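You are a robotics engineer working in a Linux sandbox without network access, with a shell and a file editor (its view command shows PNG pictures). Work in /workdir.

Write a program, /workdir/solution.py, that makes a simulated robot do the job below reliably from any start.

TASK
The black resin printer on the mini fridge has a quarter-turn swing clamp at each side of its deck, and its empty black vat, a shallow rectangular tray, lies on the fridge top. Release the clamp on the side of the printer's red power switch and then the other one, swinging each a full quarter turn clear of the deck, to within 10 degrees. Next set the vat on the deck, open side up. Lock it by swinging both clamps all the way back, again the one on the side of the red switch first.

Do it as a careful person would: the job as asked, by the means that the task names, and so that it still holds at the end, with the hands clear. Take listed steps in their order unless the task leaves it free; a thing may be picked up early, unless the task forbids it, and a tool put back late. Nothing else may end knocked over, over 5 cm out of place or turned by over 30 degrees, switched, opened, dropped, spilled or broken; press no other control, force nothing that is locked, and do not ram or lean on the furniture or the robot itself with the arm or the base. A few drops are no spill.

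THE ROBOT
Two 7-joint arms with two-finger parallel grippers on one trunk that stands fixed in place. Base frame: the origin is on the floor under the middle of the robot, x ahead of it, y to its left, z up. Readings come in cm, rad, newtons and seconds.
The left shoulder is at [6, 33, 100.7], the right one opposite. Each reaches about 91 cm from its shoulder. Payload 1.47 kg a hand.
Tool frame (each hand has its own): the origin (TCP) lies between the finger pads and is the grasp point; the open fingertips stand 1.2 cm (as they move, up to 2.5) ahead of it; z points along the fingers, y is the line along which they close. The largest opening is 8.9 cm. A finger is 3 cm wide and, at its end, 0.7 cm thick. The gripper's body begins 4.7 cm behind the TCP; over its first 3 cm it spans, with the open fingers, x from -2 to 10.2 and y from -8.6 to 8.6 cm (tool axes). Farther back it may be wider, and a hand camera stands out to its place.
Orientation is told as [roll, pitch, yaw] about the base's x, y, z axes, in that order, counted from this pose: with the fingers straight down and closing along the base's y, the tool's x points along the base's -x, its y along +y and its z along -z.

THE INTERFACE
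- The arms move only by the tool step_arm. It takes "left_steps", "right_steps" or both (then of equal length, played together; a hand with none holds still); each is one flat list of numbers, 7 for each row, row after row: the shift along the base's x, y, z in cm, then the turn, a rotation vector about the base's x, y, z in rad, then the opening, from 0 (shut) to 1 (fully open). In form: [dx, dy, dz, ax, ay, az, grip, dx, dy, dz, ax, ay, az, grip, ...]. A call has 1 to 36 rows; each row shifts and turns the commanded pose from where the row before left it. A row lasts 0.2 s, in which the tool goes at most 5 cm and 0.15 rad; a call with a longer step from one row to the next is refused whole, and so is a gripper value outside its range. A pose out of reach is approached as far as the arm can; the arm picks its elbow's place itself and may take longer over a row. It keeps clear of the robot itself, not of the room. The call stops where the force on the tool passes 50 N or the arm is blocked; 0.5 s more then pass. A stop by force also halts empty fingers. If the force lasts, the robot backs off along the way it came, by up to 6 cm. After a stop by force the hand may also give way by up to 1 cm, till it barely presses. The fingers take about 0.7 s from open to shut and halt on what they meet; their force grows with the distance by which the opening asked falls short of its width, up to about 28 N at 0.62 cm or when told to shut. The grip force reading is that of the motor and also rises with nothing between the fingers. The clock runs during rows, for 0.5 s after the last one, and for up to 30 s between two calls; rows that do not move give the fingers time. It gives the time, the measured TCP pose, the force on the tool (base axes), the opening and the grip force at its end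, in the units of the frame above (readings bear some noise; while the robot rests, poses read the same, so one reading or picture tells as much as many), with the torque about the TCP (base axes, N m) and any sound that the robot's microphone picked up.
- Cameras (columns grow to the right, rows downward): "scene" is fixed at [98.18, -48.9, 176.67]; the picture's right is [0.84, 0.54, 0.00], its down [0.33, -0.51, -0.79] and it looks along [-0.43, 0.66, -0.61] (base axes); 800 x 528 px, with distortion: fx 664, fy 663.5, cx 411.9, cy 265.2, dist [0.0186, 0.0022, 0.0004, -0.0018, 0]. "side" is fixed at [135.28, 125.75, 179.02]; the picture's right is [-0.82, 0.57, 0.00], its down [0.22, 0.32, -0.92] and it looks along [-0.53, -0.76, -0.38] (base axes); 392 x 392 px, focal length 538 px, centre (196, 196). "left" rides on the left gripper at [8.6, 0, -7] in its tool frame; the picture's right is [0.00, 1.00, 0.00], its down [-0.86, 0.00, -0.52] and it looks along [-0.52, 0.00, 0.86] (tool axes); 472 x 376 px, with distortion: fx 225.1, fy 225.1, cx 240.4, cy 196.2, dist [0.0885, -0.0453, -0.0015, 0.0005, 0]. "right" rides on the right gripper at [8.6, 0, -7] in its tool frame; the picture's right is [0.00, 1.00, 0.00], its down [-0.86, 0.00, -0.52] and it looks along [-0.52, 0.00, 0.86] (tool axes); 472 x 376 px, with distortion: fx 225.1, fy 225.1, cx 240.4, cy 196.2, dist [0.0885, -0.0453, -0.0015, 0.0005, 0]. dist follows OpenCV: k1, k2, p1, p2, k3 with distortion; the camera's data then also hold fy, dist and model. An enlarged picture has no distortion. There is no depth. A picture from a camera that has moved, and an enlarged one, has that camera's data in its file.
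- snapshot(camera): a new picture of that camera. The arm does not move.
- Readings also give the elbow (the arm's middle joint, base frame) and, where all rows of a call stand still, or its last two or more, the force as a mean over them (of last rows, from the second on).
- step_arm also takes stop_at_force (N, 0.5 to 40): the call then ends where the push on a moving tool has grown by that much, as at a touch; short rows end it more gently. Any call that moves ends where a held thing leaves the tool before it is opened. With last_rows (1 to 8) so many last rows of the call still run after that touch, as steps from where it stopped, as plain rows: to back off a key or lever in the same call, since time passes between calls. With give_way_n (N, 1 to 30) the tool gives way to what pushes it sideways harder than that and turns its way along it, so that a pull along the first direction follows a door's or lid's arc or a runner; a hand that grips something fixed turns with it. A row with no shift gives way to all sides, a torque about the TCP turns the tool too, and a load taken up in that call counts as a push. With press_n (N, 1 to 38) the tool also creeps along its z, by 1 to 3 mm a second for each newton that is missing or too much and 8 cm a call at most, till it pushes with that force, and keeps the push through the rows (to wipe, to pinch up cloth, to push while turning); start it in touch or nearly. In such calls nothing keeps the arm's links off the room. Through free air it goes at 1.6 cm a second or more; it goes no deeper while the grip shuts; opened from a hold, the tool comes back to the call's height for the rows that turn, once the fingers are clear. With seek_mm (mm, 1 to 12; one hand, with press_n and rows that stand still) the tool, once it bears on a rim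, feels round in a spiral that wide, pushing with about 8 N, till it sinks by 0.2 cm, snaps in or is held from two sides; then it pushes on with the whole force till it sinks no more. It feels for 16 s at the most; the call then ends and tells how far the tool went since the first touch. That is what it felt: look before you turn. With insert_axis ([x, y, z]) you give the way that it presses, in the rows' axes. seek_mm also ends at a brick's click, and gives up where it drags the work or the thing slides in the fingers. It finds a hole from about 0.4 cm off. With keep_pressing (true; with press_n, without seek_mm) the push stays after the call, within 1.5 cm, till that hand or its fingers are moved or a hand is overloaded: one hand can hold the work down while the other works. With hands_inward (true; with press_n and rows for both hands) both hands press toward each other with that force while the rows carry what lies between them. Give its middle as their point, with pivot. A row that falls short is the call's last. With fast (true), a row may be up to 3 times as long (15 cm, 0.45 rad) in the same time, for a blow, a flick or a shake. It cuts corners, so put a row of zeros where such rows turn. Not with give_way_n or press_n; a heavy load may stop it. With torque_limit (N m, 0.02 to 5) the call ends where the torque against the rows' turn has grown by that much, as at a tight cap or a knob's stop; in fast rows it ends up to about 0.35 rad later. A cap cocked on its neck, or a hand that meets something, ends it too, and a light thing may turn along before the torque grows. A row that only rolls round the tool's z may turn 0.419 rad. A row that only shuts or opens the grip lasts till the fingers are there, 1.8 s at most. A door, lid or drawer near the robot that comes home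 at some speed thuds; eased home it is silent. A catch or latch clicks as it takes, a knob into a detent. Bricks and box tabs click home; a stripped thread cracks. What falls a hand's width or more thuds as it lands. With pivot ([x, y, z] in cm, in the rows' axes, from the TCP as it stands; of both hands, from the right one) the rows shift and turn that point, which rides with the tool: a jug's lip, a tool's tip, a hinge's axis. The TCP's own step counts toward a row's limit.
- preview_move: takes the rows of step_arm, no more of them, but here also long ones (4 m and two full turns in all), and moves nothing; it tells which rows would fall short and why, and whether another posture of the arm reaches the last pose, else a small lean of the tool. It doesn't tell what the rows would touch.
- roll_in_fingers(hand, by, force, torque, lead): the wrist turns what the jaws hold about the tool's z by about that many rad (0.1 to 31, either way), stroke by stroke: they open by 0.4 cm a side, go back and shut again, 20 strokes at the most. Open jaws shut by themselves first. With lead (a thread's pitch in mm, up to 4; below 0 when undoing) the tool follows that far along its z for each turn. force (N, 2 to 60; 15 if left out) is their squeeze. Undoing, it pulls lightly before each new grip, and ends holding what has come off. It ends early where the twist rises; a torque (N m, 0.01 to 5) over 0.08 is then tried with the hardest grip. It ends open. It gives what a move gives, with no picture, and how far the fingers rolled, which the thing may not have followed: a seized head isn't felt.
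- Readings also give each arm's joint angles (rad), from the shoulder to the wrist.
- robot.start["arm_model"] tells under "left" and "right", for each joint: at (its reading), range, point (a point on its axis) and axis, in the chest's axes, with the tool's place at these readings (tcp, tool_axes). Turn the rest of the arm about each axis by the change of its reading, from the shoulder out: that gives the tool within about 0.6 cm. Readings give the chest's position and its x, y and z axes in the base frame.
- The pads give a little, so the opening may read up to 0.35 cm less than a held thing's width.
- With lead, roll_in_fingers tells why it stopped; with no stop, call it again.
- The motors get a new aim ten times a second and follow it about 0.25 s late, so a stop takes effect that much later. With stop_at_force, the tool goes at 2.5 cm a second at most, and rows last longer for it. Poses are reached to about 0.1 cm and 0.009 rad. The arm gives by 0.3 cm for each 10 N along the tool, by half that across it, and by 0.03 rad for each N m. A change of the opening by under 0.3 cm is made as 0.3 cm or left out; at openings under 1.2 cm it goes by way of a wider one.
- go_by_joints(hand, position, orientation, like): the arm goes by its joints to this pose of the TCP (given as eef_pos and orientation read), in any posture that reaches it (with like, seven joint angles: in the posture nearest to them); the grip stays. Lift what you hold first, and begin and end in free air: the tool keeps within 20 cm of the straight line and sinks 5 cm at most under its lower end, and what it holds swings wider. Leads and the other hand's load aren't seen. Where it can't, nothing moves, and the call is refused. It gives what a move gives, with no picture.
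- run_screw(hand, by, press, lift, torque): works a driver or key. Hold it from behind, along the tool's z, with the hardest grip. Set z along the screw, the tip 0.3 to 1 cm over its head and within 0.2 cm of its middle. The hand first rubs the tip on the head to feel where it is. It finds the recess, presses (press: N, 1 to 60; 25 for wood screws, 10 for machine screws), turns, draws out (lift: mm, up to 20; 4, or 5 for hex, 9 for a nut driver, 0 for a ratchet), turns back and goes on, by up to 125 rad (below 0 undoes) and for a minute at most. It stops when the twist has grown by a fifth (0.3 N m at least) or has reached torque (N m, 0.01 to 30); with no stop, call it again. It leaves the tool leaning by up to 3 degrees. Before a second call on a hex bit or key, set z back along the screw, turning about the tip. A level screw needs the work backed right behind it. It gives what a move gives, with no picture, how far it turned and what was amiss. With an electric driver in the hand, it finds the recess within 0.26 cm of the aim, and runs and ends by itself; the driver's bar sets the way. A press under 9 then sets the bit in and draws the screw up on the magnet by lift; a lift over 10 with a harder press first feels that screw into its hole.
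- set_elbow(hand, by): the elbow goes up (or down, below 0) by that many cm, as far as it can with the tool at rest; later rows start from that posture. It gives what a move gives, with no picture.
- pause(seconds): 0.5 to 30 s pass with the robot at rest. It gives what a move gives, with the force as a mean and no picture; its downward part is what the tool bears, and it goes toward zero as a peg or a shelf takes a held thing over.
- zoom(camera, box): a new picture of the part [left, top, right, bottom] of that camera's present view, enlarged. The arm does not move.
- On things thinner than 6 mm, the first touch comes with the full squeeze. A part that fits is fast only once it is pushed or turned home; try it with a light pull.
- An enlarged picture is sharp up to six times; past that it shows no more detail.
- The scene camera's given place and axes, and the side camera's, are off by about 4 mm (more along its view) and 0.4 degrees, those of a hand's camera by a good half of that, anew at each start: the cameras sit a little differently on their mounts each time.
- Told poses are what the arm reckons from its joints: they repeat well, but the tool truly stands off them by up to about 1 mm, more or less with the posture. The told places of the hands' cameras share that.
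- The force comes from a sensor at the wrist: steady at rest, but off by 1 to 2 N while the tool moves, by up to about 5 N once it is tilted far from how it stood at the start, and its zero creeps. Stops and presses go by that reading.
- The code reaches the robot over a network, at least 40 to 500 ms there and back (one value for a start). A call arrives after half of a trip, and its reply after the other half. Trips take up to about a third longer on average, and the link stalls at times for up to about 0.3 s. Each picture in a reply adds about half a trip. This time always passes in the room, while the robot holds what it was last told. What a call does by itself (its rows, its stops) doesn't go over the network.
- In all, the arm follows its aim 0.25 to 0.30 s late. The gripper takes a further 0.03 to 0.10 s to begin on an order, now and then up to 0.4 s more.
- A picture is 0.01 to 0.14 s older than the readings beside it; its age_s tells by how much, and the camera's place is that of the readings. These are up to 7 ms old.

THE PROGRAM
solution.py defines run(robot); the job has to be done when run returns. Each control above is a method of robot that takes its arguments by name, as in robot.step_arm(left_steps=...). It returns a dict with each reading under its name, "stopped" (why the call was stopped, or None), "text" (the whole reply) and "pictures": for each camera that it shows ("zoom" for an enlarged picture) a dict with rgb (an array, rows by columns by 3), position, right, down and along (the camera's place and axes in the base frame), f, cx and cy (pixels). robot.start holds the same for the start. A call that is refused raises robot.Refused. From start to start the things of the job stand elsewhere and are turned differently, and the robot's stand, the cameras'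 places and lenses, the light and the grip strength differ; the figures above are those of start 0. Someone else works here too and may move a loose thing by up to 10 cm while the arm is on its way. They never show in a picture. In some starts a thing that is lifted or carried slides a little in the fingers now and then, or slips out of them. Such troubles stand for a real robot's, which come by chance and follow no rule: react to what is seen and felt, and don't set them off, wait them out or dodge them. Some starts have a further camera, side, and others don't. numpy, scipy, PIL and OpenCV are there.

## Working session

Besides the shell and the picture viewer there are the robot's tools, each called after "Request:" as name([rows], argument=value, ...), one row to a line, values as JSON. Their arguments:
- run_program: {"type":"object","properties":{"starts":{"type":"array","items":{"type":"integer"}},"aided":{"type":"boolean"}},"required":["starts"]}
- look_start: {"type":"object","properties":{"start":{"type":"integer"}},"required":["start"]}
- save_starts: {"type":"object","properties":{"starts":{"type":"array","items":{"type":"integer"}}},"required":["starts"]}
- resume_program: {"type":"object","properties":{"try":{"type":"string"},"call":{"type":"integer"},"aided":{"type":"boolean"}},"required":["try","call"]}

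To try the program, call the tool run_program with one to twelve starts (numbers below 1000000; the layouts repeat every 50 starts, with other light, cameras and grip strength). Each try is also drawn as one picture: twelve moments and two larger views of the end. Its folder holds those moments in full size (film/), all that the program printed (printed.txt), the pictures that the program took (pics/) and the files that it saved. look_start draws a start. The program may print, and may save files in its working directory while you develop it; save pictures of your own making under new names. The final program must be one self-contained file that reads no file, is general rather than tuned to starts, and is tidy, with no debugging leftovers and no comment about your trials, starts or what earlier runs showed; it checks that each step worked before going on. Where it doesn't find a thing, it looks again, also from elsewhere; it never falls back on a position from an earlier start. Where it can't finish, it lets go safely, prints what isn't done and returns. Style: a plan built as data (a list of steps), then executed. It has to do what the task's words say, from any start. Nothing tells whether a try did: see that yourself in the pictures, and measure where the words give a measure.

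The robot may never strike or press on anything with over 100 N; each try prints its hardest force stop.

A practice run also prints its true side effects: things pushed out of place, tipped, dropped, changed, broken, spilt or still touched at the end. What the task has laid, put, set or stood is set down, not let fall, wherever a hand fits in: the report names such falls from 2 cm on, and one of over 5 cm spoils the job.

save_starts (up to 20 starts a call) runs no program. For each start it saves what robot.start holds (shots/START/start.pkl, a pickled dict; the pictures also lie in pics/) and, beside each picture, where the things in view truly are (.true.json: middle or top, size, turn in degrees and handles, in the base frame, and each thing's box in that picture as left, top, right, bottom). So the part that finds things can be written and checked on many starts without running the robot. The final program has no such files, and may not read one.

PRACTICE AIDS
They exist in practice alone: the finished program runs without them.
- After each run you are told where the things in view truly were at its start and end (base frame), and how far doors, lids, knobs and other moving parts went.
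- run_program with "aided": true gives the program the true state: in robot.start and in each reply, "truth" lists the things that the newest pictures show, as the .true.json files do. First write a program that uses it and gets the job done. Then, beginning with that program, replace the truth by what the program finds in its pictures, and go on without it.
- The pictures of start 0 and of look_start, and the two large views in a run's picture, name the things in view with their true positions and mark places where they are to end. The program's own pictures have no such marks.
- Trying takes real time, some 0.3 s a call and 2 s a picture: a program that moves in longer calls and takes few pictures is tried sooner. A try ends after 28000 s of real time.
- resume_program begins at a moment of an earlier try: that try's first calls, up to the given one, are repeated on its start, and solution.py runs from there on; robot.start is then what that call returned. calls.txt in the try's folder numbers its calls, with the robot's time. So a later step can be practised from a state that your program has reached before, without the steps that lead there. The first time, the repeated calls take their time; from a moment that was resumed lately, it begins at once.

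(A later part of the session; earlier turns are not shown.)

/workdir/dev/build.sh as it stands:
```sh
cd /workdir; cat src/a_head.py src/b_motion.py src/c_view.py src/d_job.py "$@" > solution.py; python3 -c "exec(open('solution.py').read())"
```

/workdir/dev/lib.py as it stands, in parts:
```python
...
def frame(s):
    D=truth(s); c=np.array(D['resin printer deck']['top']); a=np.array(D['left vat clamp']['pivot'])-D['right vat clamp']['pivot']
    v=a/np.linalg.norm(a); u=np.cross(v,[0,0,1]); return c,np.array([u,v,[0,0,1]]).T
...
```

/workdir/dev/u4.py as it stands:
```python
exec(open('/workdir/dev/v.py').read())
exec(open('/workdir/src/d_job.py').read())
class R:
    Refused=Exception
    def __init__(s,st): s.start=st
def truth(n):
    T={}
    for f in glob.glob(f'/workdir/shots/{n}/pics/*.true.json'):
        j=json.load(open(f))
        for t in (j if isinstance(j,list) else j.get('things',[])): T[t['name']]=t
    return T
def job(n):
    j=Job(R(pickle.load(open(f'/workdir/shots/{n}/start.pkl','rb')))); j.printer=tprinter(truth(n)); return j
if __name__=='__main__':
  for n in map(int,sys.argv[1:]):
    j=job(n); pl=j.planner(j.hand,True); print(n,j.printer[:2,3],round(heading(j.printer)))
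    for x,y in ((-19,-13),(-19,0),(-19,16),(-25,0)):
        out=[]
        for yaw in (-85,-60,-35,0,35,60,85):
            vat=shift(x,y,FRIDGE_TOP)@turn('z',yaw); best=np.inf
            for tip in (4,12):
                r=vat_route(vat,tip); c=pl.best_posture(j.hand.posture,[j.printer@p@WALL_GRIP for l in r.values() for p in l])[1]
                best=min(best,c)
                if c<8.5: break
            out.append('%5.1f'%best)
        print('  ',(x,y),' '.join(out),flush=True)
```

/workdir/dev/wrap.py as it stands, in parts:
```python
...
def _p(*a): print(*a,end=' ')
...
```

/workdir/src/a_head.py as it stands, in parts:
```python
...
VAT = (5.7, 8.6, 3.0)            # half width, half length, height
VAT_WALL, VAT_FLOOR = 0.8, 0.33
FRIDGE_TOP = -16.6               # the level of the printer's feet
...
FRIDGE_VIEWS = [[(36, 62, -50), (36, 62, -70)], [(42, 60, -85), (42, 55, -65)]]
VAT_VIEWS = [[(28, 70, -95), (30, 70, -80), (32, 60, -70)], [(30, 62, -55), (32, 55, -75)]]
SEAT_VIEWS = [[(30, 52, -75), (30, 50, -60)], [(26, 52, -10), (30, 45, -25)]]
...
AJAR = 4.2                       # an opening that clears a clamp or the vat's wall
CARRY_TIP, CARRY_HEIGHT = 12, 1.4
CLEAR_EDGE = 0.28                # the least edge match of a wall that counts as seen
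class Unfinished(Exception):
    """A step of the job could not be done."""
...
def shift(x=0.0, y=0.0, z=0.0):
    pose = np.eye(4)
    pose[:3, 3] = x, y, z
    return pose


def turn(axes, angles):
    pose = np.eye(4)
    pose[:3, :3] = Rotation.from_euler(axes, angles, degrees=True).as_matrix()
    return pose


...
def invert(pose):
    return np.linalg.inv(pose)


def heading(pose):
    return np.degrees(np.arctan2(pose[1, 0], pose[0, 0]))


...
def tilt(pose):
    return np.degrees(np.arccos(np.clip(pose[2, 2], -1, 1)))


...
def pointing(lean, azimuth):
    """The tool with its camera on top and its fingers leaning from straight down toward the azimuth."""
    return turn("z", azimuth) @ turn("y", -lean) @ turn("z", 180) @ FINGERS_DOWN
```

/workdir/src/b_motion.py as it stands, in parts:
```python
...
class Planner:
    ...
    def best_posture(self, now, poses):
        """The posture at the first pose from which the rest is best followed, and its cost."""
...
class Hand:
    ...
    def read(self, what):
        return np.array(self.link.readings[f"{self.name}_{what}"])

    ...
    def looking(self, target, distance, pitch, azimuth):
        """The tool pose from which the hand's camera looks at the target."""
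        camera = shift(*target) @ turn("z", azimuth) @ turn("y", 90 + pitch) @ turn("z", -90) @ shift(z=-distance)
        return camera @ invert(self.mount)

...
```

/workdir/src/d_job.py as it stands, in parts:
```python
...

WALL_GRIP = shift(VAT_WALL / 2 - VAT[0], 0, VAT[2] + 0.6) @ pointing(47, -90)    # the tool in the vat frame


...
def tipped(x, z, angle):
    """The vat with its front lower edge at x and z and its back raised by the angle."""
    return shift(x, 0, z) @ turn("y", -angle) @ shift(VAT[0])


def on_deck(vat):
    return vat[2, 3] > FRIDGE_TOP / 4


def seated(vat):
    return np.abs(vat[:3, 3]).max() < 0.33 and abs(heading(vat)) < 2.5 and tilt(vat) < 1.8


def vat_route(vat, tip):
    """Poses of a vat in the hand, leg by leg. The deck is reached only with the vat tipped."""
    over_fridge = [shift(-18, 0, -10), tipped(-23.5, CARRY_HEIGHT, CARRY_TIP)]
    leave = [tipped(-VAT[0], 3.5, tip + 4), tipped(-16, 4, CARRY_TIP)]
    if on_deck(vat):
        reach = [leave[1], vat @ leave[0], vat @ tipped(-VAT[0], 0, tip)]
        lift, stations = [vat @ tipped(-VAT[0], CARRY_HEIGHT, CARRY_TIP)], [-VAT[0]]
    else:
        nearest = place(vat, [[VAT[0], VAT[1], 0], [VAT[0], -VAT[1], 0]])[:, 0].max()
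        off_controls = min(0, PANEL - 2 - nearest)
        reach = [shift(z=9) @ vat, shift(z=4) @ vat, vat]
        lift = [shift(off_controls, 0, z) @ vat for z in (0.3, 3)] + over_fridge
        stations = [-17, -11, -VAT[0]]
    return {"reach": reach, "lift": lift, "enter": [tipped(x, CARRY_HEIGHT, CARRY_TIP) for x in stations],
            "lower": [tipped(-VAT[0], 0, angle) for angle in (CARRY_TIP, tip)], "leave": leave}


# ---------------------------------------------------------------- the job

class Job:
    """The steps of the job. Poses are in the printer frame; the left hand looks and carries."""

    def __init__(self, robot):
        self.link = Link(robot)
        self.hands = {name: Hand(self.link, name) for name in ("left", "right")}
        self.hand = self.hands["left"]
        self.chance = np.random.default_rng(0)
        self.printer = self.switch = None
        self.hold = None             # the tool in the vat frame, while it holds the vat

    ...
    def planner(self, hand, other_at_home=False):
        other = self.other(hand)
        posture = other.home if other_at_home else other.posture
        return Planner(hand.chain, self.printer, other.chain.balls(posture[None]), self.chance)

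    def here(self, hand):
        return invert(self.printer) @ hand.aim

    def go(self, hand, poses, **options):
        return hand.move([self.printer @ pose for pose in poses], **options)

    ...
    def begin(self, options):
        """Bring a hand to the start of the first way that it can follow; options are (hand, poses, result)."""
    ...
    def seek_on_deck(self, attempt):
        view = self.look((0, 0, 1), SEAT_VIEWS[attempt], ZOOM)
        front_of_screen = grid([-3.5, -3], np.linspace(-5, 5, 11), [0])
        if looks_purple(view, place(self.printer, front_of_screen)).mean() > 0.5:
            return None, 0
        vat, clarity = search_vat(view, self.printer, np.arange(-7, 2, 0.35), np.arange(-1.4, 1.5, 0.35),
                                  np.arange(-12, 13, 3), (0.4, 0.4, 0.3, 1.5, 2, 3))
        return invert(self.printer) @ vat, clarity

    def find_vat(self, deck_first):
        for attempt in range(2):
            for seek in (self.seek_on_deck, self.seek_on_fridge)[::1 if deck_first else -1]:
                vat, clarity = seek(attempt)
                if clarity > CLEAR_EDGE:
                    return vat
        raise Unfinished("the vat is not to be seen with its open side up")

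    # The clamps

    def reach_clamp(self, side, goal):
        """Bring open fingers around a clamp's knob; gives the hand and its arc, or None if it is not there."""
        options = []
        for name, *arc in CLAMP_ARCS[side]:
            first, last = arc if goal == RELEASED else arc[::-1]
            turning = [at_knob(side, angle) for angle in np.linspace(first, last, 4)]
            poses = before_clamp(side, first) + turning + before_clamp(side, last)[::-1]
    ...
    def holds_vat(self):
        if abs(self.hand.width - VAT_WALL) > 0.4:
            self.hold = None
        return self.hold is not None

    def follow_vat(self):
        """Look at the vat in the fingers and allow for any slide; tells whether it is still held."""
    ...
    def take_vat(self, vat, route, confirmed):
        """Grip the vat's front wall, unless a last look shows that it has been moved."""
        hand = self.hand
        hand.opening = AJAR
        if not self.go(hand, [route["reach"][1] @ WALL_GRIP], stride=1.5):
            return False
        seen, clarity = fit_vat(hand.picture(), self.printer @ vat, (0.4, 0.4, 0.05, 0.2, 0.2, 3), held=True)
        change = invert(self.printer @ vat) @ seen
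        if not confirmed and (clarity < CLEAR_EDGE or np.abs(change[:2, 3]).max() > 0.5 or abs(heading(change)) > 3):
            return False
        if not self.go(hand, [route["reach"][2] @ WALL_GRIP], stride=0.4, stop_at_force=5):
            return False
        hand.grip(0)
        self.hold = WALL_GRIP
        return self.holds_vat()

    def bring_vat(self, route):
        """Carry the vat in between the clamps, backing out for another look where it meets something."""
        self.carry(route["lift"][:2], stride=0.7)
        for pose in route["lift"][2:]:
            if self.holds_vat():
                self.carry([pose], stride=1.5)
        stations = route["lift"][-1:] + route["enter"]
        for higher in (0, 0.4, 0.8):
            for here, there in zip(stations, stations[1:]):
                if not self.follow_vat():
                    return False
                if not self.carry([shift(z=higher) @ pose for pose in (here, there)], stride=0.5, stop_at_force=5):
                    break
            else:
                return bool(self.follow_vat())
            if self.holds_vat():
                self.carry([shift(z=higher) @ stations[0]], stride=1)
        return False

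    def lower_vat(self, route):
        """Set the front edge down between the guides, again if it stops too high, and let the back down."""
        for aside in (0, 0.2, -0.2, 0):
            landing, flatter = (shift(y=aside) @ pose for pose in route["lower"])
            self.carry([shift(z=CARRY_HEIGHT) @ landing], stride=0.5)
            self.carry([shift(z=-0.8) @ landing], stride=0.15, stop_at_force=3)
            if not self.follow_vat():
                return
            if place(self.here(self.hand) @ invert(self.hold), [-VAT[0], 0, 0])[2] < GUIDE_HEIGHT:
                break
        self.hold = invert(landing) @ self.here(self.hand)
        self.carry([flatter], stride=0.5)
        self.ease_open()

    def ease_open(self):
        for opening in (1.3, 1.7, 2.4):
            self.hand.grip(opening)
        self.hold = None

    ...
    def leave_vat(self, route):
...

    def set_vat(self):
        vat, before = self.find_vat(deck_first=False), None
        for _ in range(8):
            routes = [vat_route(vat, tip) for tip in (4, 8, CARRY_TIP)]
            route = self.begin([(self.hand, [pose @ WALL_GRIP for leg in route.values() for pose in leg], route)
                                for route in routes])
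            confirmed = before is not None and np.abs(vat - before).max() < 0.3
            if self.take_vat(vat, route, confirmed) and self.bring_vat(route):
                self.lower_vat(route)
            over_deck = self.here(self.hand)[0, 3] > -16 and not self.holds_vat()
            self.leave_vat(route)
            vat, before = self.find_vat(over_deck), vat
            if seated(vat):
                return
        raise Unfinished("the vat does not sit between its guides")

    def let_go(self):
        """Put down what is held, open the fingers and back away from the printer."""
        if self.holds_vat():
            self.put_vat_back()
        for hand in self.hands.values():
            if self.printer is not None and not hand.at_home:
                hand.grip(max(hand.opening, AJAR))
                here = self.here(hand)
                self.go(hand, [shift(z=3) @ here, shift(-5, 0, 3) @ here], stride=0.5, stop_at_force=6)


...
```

```bash
cd /workdir && cp -r src /tmp/src_023 && python3 - <<'E'
s=open('src/d_job.py').read()
def rep(a,b):
    global s
    assert s.count(a)==1,a
    s=s.replace(a,b)
rep('''WALL_GRIP = shift(VAT_WALL / 2 - VAT[0], 0, VAT[2] + 0.6) @ pointing(47, -90)    # the tool in the vat frame
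''','''def at_wall(lean, azimuth):
    """The tool at the middle of the vat's front wall, in the vat frame."""
    return shift(VAT_WALL / 2 - VAT[0], 0, VAT[2] + 0.6) @ pointing(lean, azimuth)


WALL_GRIP = at_wall(47, -90)     # fits in between the left clamp and the build plate
''')
rep('''def seated(vat):
    return np.abs(vat[:3, 3]).max() < 0.33 and abs(heading(vat)) < 2.5 and tilt(vat) < 1.8
''','''def seated(vat):
    return (np.abs(vat[:3, 3]) < [0.42, 0.33, 0.27]).all() and abs(heading(vat)) < 2.5 and tilt(vat) < 1.8


def alike(vat, other):
    change = invert(vat) @ other
    return np.abs(change[:3, 3]).max() < 0.5 and abs(heading(change)) < 3
''')
rep("stations = [-17, -11, -VAT[0]]","stations = [-13.3, -VAT[0]]")
rep('''            "lower": [tipped(-VAT[0], 0, angle) for angle in (CARRY_TIP, tip)], "leave": leave}
''','''            "lower": [tipped(-VAT[0], 0, angle) for angle in (CARRY_TIP, tip)], "leave": leave}


def shunt_route(vat):
    """Poses that take the vat to a handy place on the fridge top, turning it well clear of the printer."""
    handy = shift(-19, 6, FRIDGE_TOP)
    clear = shift(-2.5, 0, 2) @ handy
    return {"reach": [shift(z=z) @ vat for z in (9, 4, 0)],
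            "carry": [shift(-1, 0, 2) @ vat, shift(*(clear - vat)[:3, 3]) @ vat, clear, shift(z=2) @ handy],
            "lower": [shift(z=-0.8) @ handy], "leave": [shift(z=9) @ handy]}


def tool_poses(route, grip):
    return [pose @ grip for leg in route.values() for pose in leg]
''')
rep("np.arange(-7, 2, 0.35)","np.arange(-8.4, 2, 0.35)")
a=s.index('    def find_vat('); b=s.index('    # The clamps')
s=s[:a]+'''    def find_vat(self, deck_first):
        """The vat's pose, once it shows clearly or two looks from different places agree."""
        faint = []
        for attempt in range(2):
            for seek in (self.seek_on_deck, self.seek_on_fridge)[::1 if deck_first else -1]:
                vat, clarity = seek(attempt)
                if clarity > CLEAR_EDGE / 2:
                    if clarity > CLEAR_EDGE or any(alike(vat, other) for other in faint):
                        return vat
                    faint.append(vat)
        raise Unfinished("the vat is not to be seen with its open side up")

'''+s[b:]
rep('''        change = invert(self.printer @ vat) @ seen
        if not confirmed and (clarity < CLEAR_EDGE or np.abs(change[:2, 3]).max() > 0.5 or abs(heading(change)) > 3):
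''','''        if not confirmed and (clarity < CLEAR_EDGE or not alike(self.printer @ vat, seen)):
''')
rep("return bool(self.follow_vat())","return self.follow_vat()")
rep('''    def ease_open(self):
        for opening in (1.3, 1.7, 2.4):
            self.hand.grip(opening)
''','''    def ease_open(self, hand):
        for opening in (1.3, 1.7, 2.4):
            hand.grip(opening)
''')
s=s.replace("self.ease_open()","self.ease_open(self.hand)")
a=s.index('    def set_vat('); b=s.index('    def let_go(')
s=s[:a]+'''    def shunt_vat(self, vat):
        """Move a vat that lies awkwardly to a handy place, with whichever hand and grip reach it."""
        routes = [shunt_route(vat @ turn("z", angle)) for angle in (0, 180)]
        grips = [at_wall(lean, azimuth) for azimuth in (-90, 90) for lean in (47, 25, 0)]
        hand, route, grip = self.begin([(hand, tool_poses(route, grip), (hand, route, grip))
                                        for hand in self.hands.values() for route in routes for grip in grips])
        reach, carry, lower, leave = ([pose @ grip for pose in leg] for leg in route.values())
        hand.opening = AJAR
        if (self.go(hand, reach[1:2], stride=1.5) and self.go(hand, reach[2:], stride=0.4, stop_at_force=5)
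                and abs(hand.grip(0) - VAT_WALL) < 0.4):
            self.go(hand, carry, stride=0.5, stop_at_force=10)
            self.go(hand, [shift(z=(lower[0] - self.here(hand))[2, 3]) @ self.here(hand)], stride=0.2, stop_at_force=3)
        self.ease_open(hand)
        self.go(hand, [shift(z=(leave[0] - self.here(hand))[2, 3]) @ self.here(hand)], stride=1.5)

    def move_vat(self, vat, confirmed):
        """One try at setting the vat on the deck; tells whether it was last held over the deck."""
        routes = [vat_route(vat, tip) for tip in (4, 8, CARRY_TIP)]
        try:
            route = self.begin([(self.hand, tool_poses(route, WALL_GRIP), route) for route in routes])
        except Unfinished:
            if on_deck(vat):
                raise
            self.shunt_vat(vat)
            return False
        if self.take_vat(vat, route, confirmed) and self.bring_vat(route):
            self.lower_vat(route)
        over_deck = self.here(self.hand)[0, 3] > -16 and not self.holds_vat()
        self.leave_vat(route)
        return over_deck

    def set_vat(self):
        vat, confirmed = self.find_vat(deck_first=False), False
        for _ in range(8):
            before, vat = vat, self.find_vat(deck_first=self.move_vat(vat, confirmed))
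            if seated(vat):
                return
            confirmed = alike(vat, before)
        raise Unfinished("the vat does not sit between its guides")

'''+s[b:]
open('src/d_job.py','w').write(s)
s=open('src/a_head.py').read()
rep("VAT_VIEWS = [[(28, 70, -95), (30, 70, -80), (32, 60, -70)], [(30, 62, -55), (32, 55, -75)]]","VAT_VIEWS = [[(28, 70, -95), (30, 70, -80), (32, 60, -70), (38, 52, -85)],\n             [(30, 62, -55), (32, 55, -75), (40, 50, -65)]]")
open('src/a_head.py','w').write(s)
E
sh dev/build.sh
cat > dev/u7.py <<'E'
__name__='x'
exec(open('/workdir/dev/u4.py').read())
def first(j,options):
    for limit in (8.5,14):
        for k,(h,poses) in enumerate(options):
            if j.planner(h,True).best_posture(h.posture,[j.printer@p for p in poses])[1]<limit: return k
    return None
for n in map(int,sys.argv[1:]):
    j=job(n); print(n,j.printer[:2,3],round(heading(j.printer)),'handy',first(j,[(j.hand,tool_poses(vat_route(shift(-19,6,FRIDGE_TOP),t),WALL_GRIP)) for t in (4,8,12)]))
    for x,y in ((-20,-13),(-20,-4),(-20,16),(-25,0)):
        out=[]
        for yaw in (-85,-60,-35,0,35,60,85):
            vat=shift(x,y,FRIDGE_TOP)@turn('z',yaw)
            if first(j,[(j.hand,tool_poses(vat_route(vat,t),WALL_GRIP)) for t in (4,12)]) is not None: out.append(' .'); continue
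            routes = [shunt_route(vat @ turn("z", angle)) for angle in (0, 180)]
            grips = [at_wall(lean, azimuth) for azimuth in (-90, 90) for lean in (47, 25, 0)]
            k=first(j,[(h,tool_poses(r,g)) for h in j.hands.values() for r in routes for g in grips]); out.append('XX' if k is None else '%2d'%k)
        print('  ',(x,y),' '.join(out),'views',[first(j,[(j.hand,[j.hand.looking((x,y,FRIDGE_TOP),*v)]) for v in V]) for V in VAT_VIEWS],flush=True)
E
export OMP_NUM_THREADS=1 OPENBLAS_NUM_THREADS=1; time (python3 dev/u7.py 1 2 14 28 > /tmp/a.txt 2>&1 & python3 dev/u7.py 7 9 24 29 > /tmp/b.txt 2>&1; wait); cat /tmp/a.txt /tmp/b.txt
```

```text
1 [66.4  0.6] 0 handy 0
   (-20, -13)  2  1  1  .  . 10  8 views [1, 0]
   (-20, -4)  2  1  1  .  .  .  . views [1, 0]
   (-20, 16)  .  .  .  .  .  .  . views [0, 0]
   (-25, 0)  1  1  .  .  .  .  . views [0, 0]
2 [78.1 -1.5] -1 handy 2
   (-20, -13)  4  2  1  .  . 10 10 views [1, 0]
   (-20, -4)  2  1  1  .  .  .  . views [1, 0]
   (-20, 16)  1  .  .  .  .  .  . views [0, 0]
   (-25, 0)  1  1  .  .  .  .  . views [0, 0]
14 [64. 13.] 7 handy 0
   (-20, -13)  2  1  1  .  . 10  8 views [1, 0]
   (-20, -4)  2  1  1  .  .  .  . views [1, 0]
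   (-20, 16)  .  .  .  .  .  1  . views [0, 0]
   (-25, 0)  1  1  .  .  .  .  . views [0, 0]
28 [78.6 -0.8] 2 handy 1
   (-20, -13)  4  4  1  .  . 10 10 views [1, 0]
   (-20, -4)  2  1  1  .  .  .  . views [1, 0]
   (-20, 16)  1  .  .  .  .  .  . views [0, 0]
   (-25, 0)  1  1  .  .  .  .  . views [0, 0]
7 [74.1 -6. ] 39 handy 0
   (-20, -13) 14 13 13  . 12 21 21 views [1, 0]
   (-20, -4) 14 13  1  .  . 12 12 views [1, 0]
   (-20, 16)  .  .  .  .  .  .  . views [0, 0]
   (-25, 0) 13  1  .  .  . 12 12 views [0, 0]
9 [76.8 -5.1] 2 handy 1
   (-20, -13)  4  4  1  .  . 10 10 views [1, 0]
   (-20, -4)  2  2  1  .  .  .  . views [1, 0]
   (-20, 16)  1  .  .  .  .  .  . views [0, 0]
   (-25, 0)  1  1  .  .  .  .  . views [0, 0]
24 [66.6  3.8] 42 handy 0
   (-20, -13) 14 13  1  .  . 21 20 views [1, 0]
   (-20, -4)  2  1  1  .  .  1  8 views [1, 0]
   (-20, 16)  .  .  .  .  .  .  . views [0, 1]
   (-25, 0)  1  1  .  .  .  8  7 views [0, 0]
29 [64.8  0.8] -4 handy 0
   (-20, -13)  2  1  1  .  .  9  8 views [1, 0]
   (-20, -4)  2  1  1  .  .  .  . views [1, 0]
   (-20, 16)  .  .  .  .  .  .  . views [0, 0]
   (-25, 0)  1  1  .  .  .  .  . views [0, 0]
real	1m8.224s
user	2m6.133s
sys	0m0.901s
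```

```bash
cd /workdir && cat > dev/fault.py <<'E'

# ---- injected errors, development only
FAULTS={(69,2):'stale',(62,10):'y',(72,0):'front',(65,10):'back',(76,3):'open',(71,5):'shuntL',(67,4):'shuntR',(76,0):'putback',(79,-1):'stop'}
F=[None]
def once(*names):
    if F[0] is None:
        t=TT['resin printer deck']['top']; F[0]=next((v for k,v in FAULTS.items() if abs(k[0]-t[0])<0.7 and abs(k[1]-t[1])<0.7),'')
    if F[0] in names:
        f,F[0]=F[0],''; _p('FAULT',f); return f
_find=Job.find_vat
def find_vat(s,**k):
    v=_find(s,**k)
    return shift(0,6)@v@turn('z',10) if once('stale') else v
Job.find_vat=find_vat
_lower=Job.lower_vat
def lower_vat(s,route):
    global GUIDE_HEIGHT
    f=once('y','front','back','stop')
    if f=='stop': raise Unfinished('test')
    if f:
        GUIDE_HEIGHT=9; route=dict(route,lower=[shift(*{'y':(0,0.42),'front':(-0.9,0),'back':(0.8,0)}[f])@p for p in route['lower']])
    _lower(s,route); GUIDE_HEIGHT=0.5
Job.lower_vat=lower_vat
_bring=Job.bring_vat
def bring_vat(s,route):
    f=once('open','putback')
    if f=='open':
        _bring(s,dict(route,enter=route['enter'][:1])); s.hand.grip(2.5); s.hand.grip(0); return s.follow_vat()
    return _bring(s,route) and not f
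Job.bring_vat=bring_vat
_move=Job.move_vat
def move_vat(s,vat,c):
    f=once('shuntL','shuntR')
    if not f: return _move(s,vat,c)
    b=s.begin; s.begin=lambda o:b(o[2:] if f=='shuntL' else o[12:]); s.shunt_vat(vat); del s.begin
    return False
Job.move_vat=move_vat
E
sh dev/build.sh dev/wrap.py dev/fault.py
```

```text
(no output)
```

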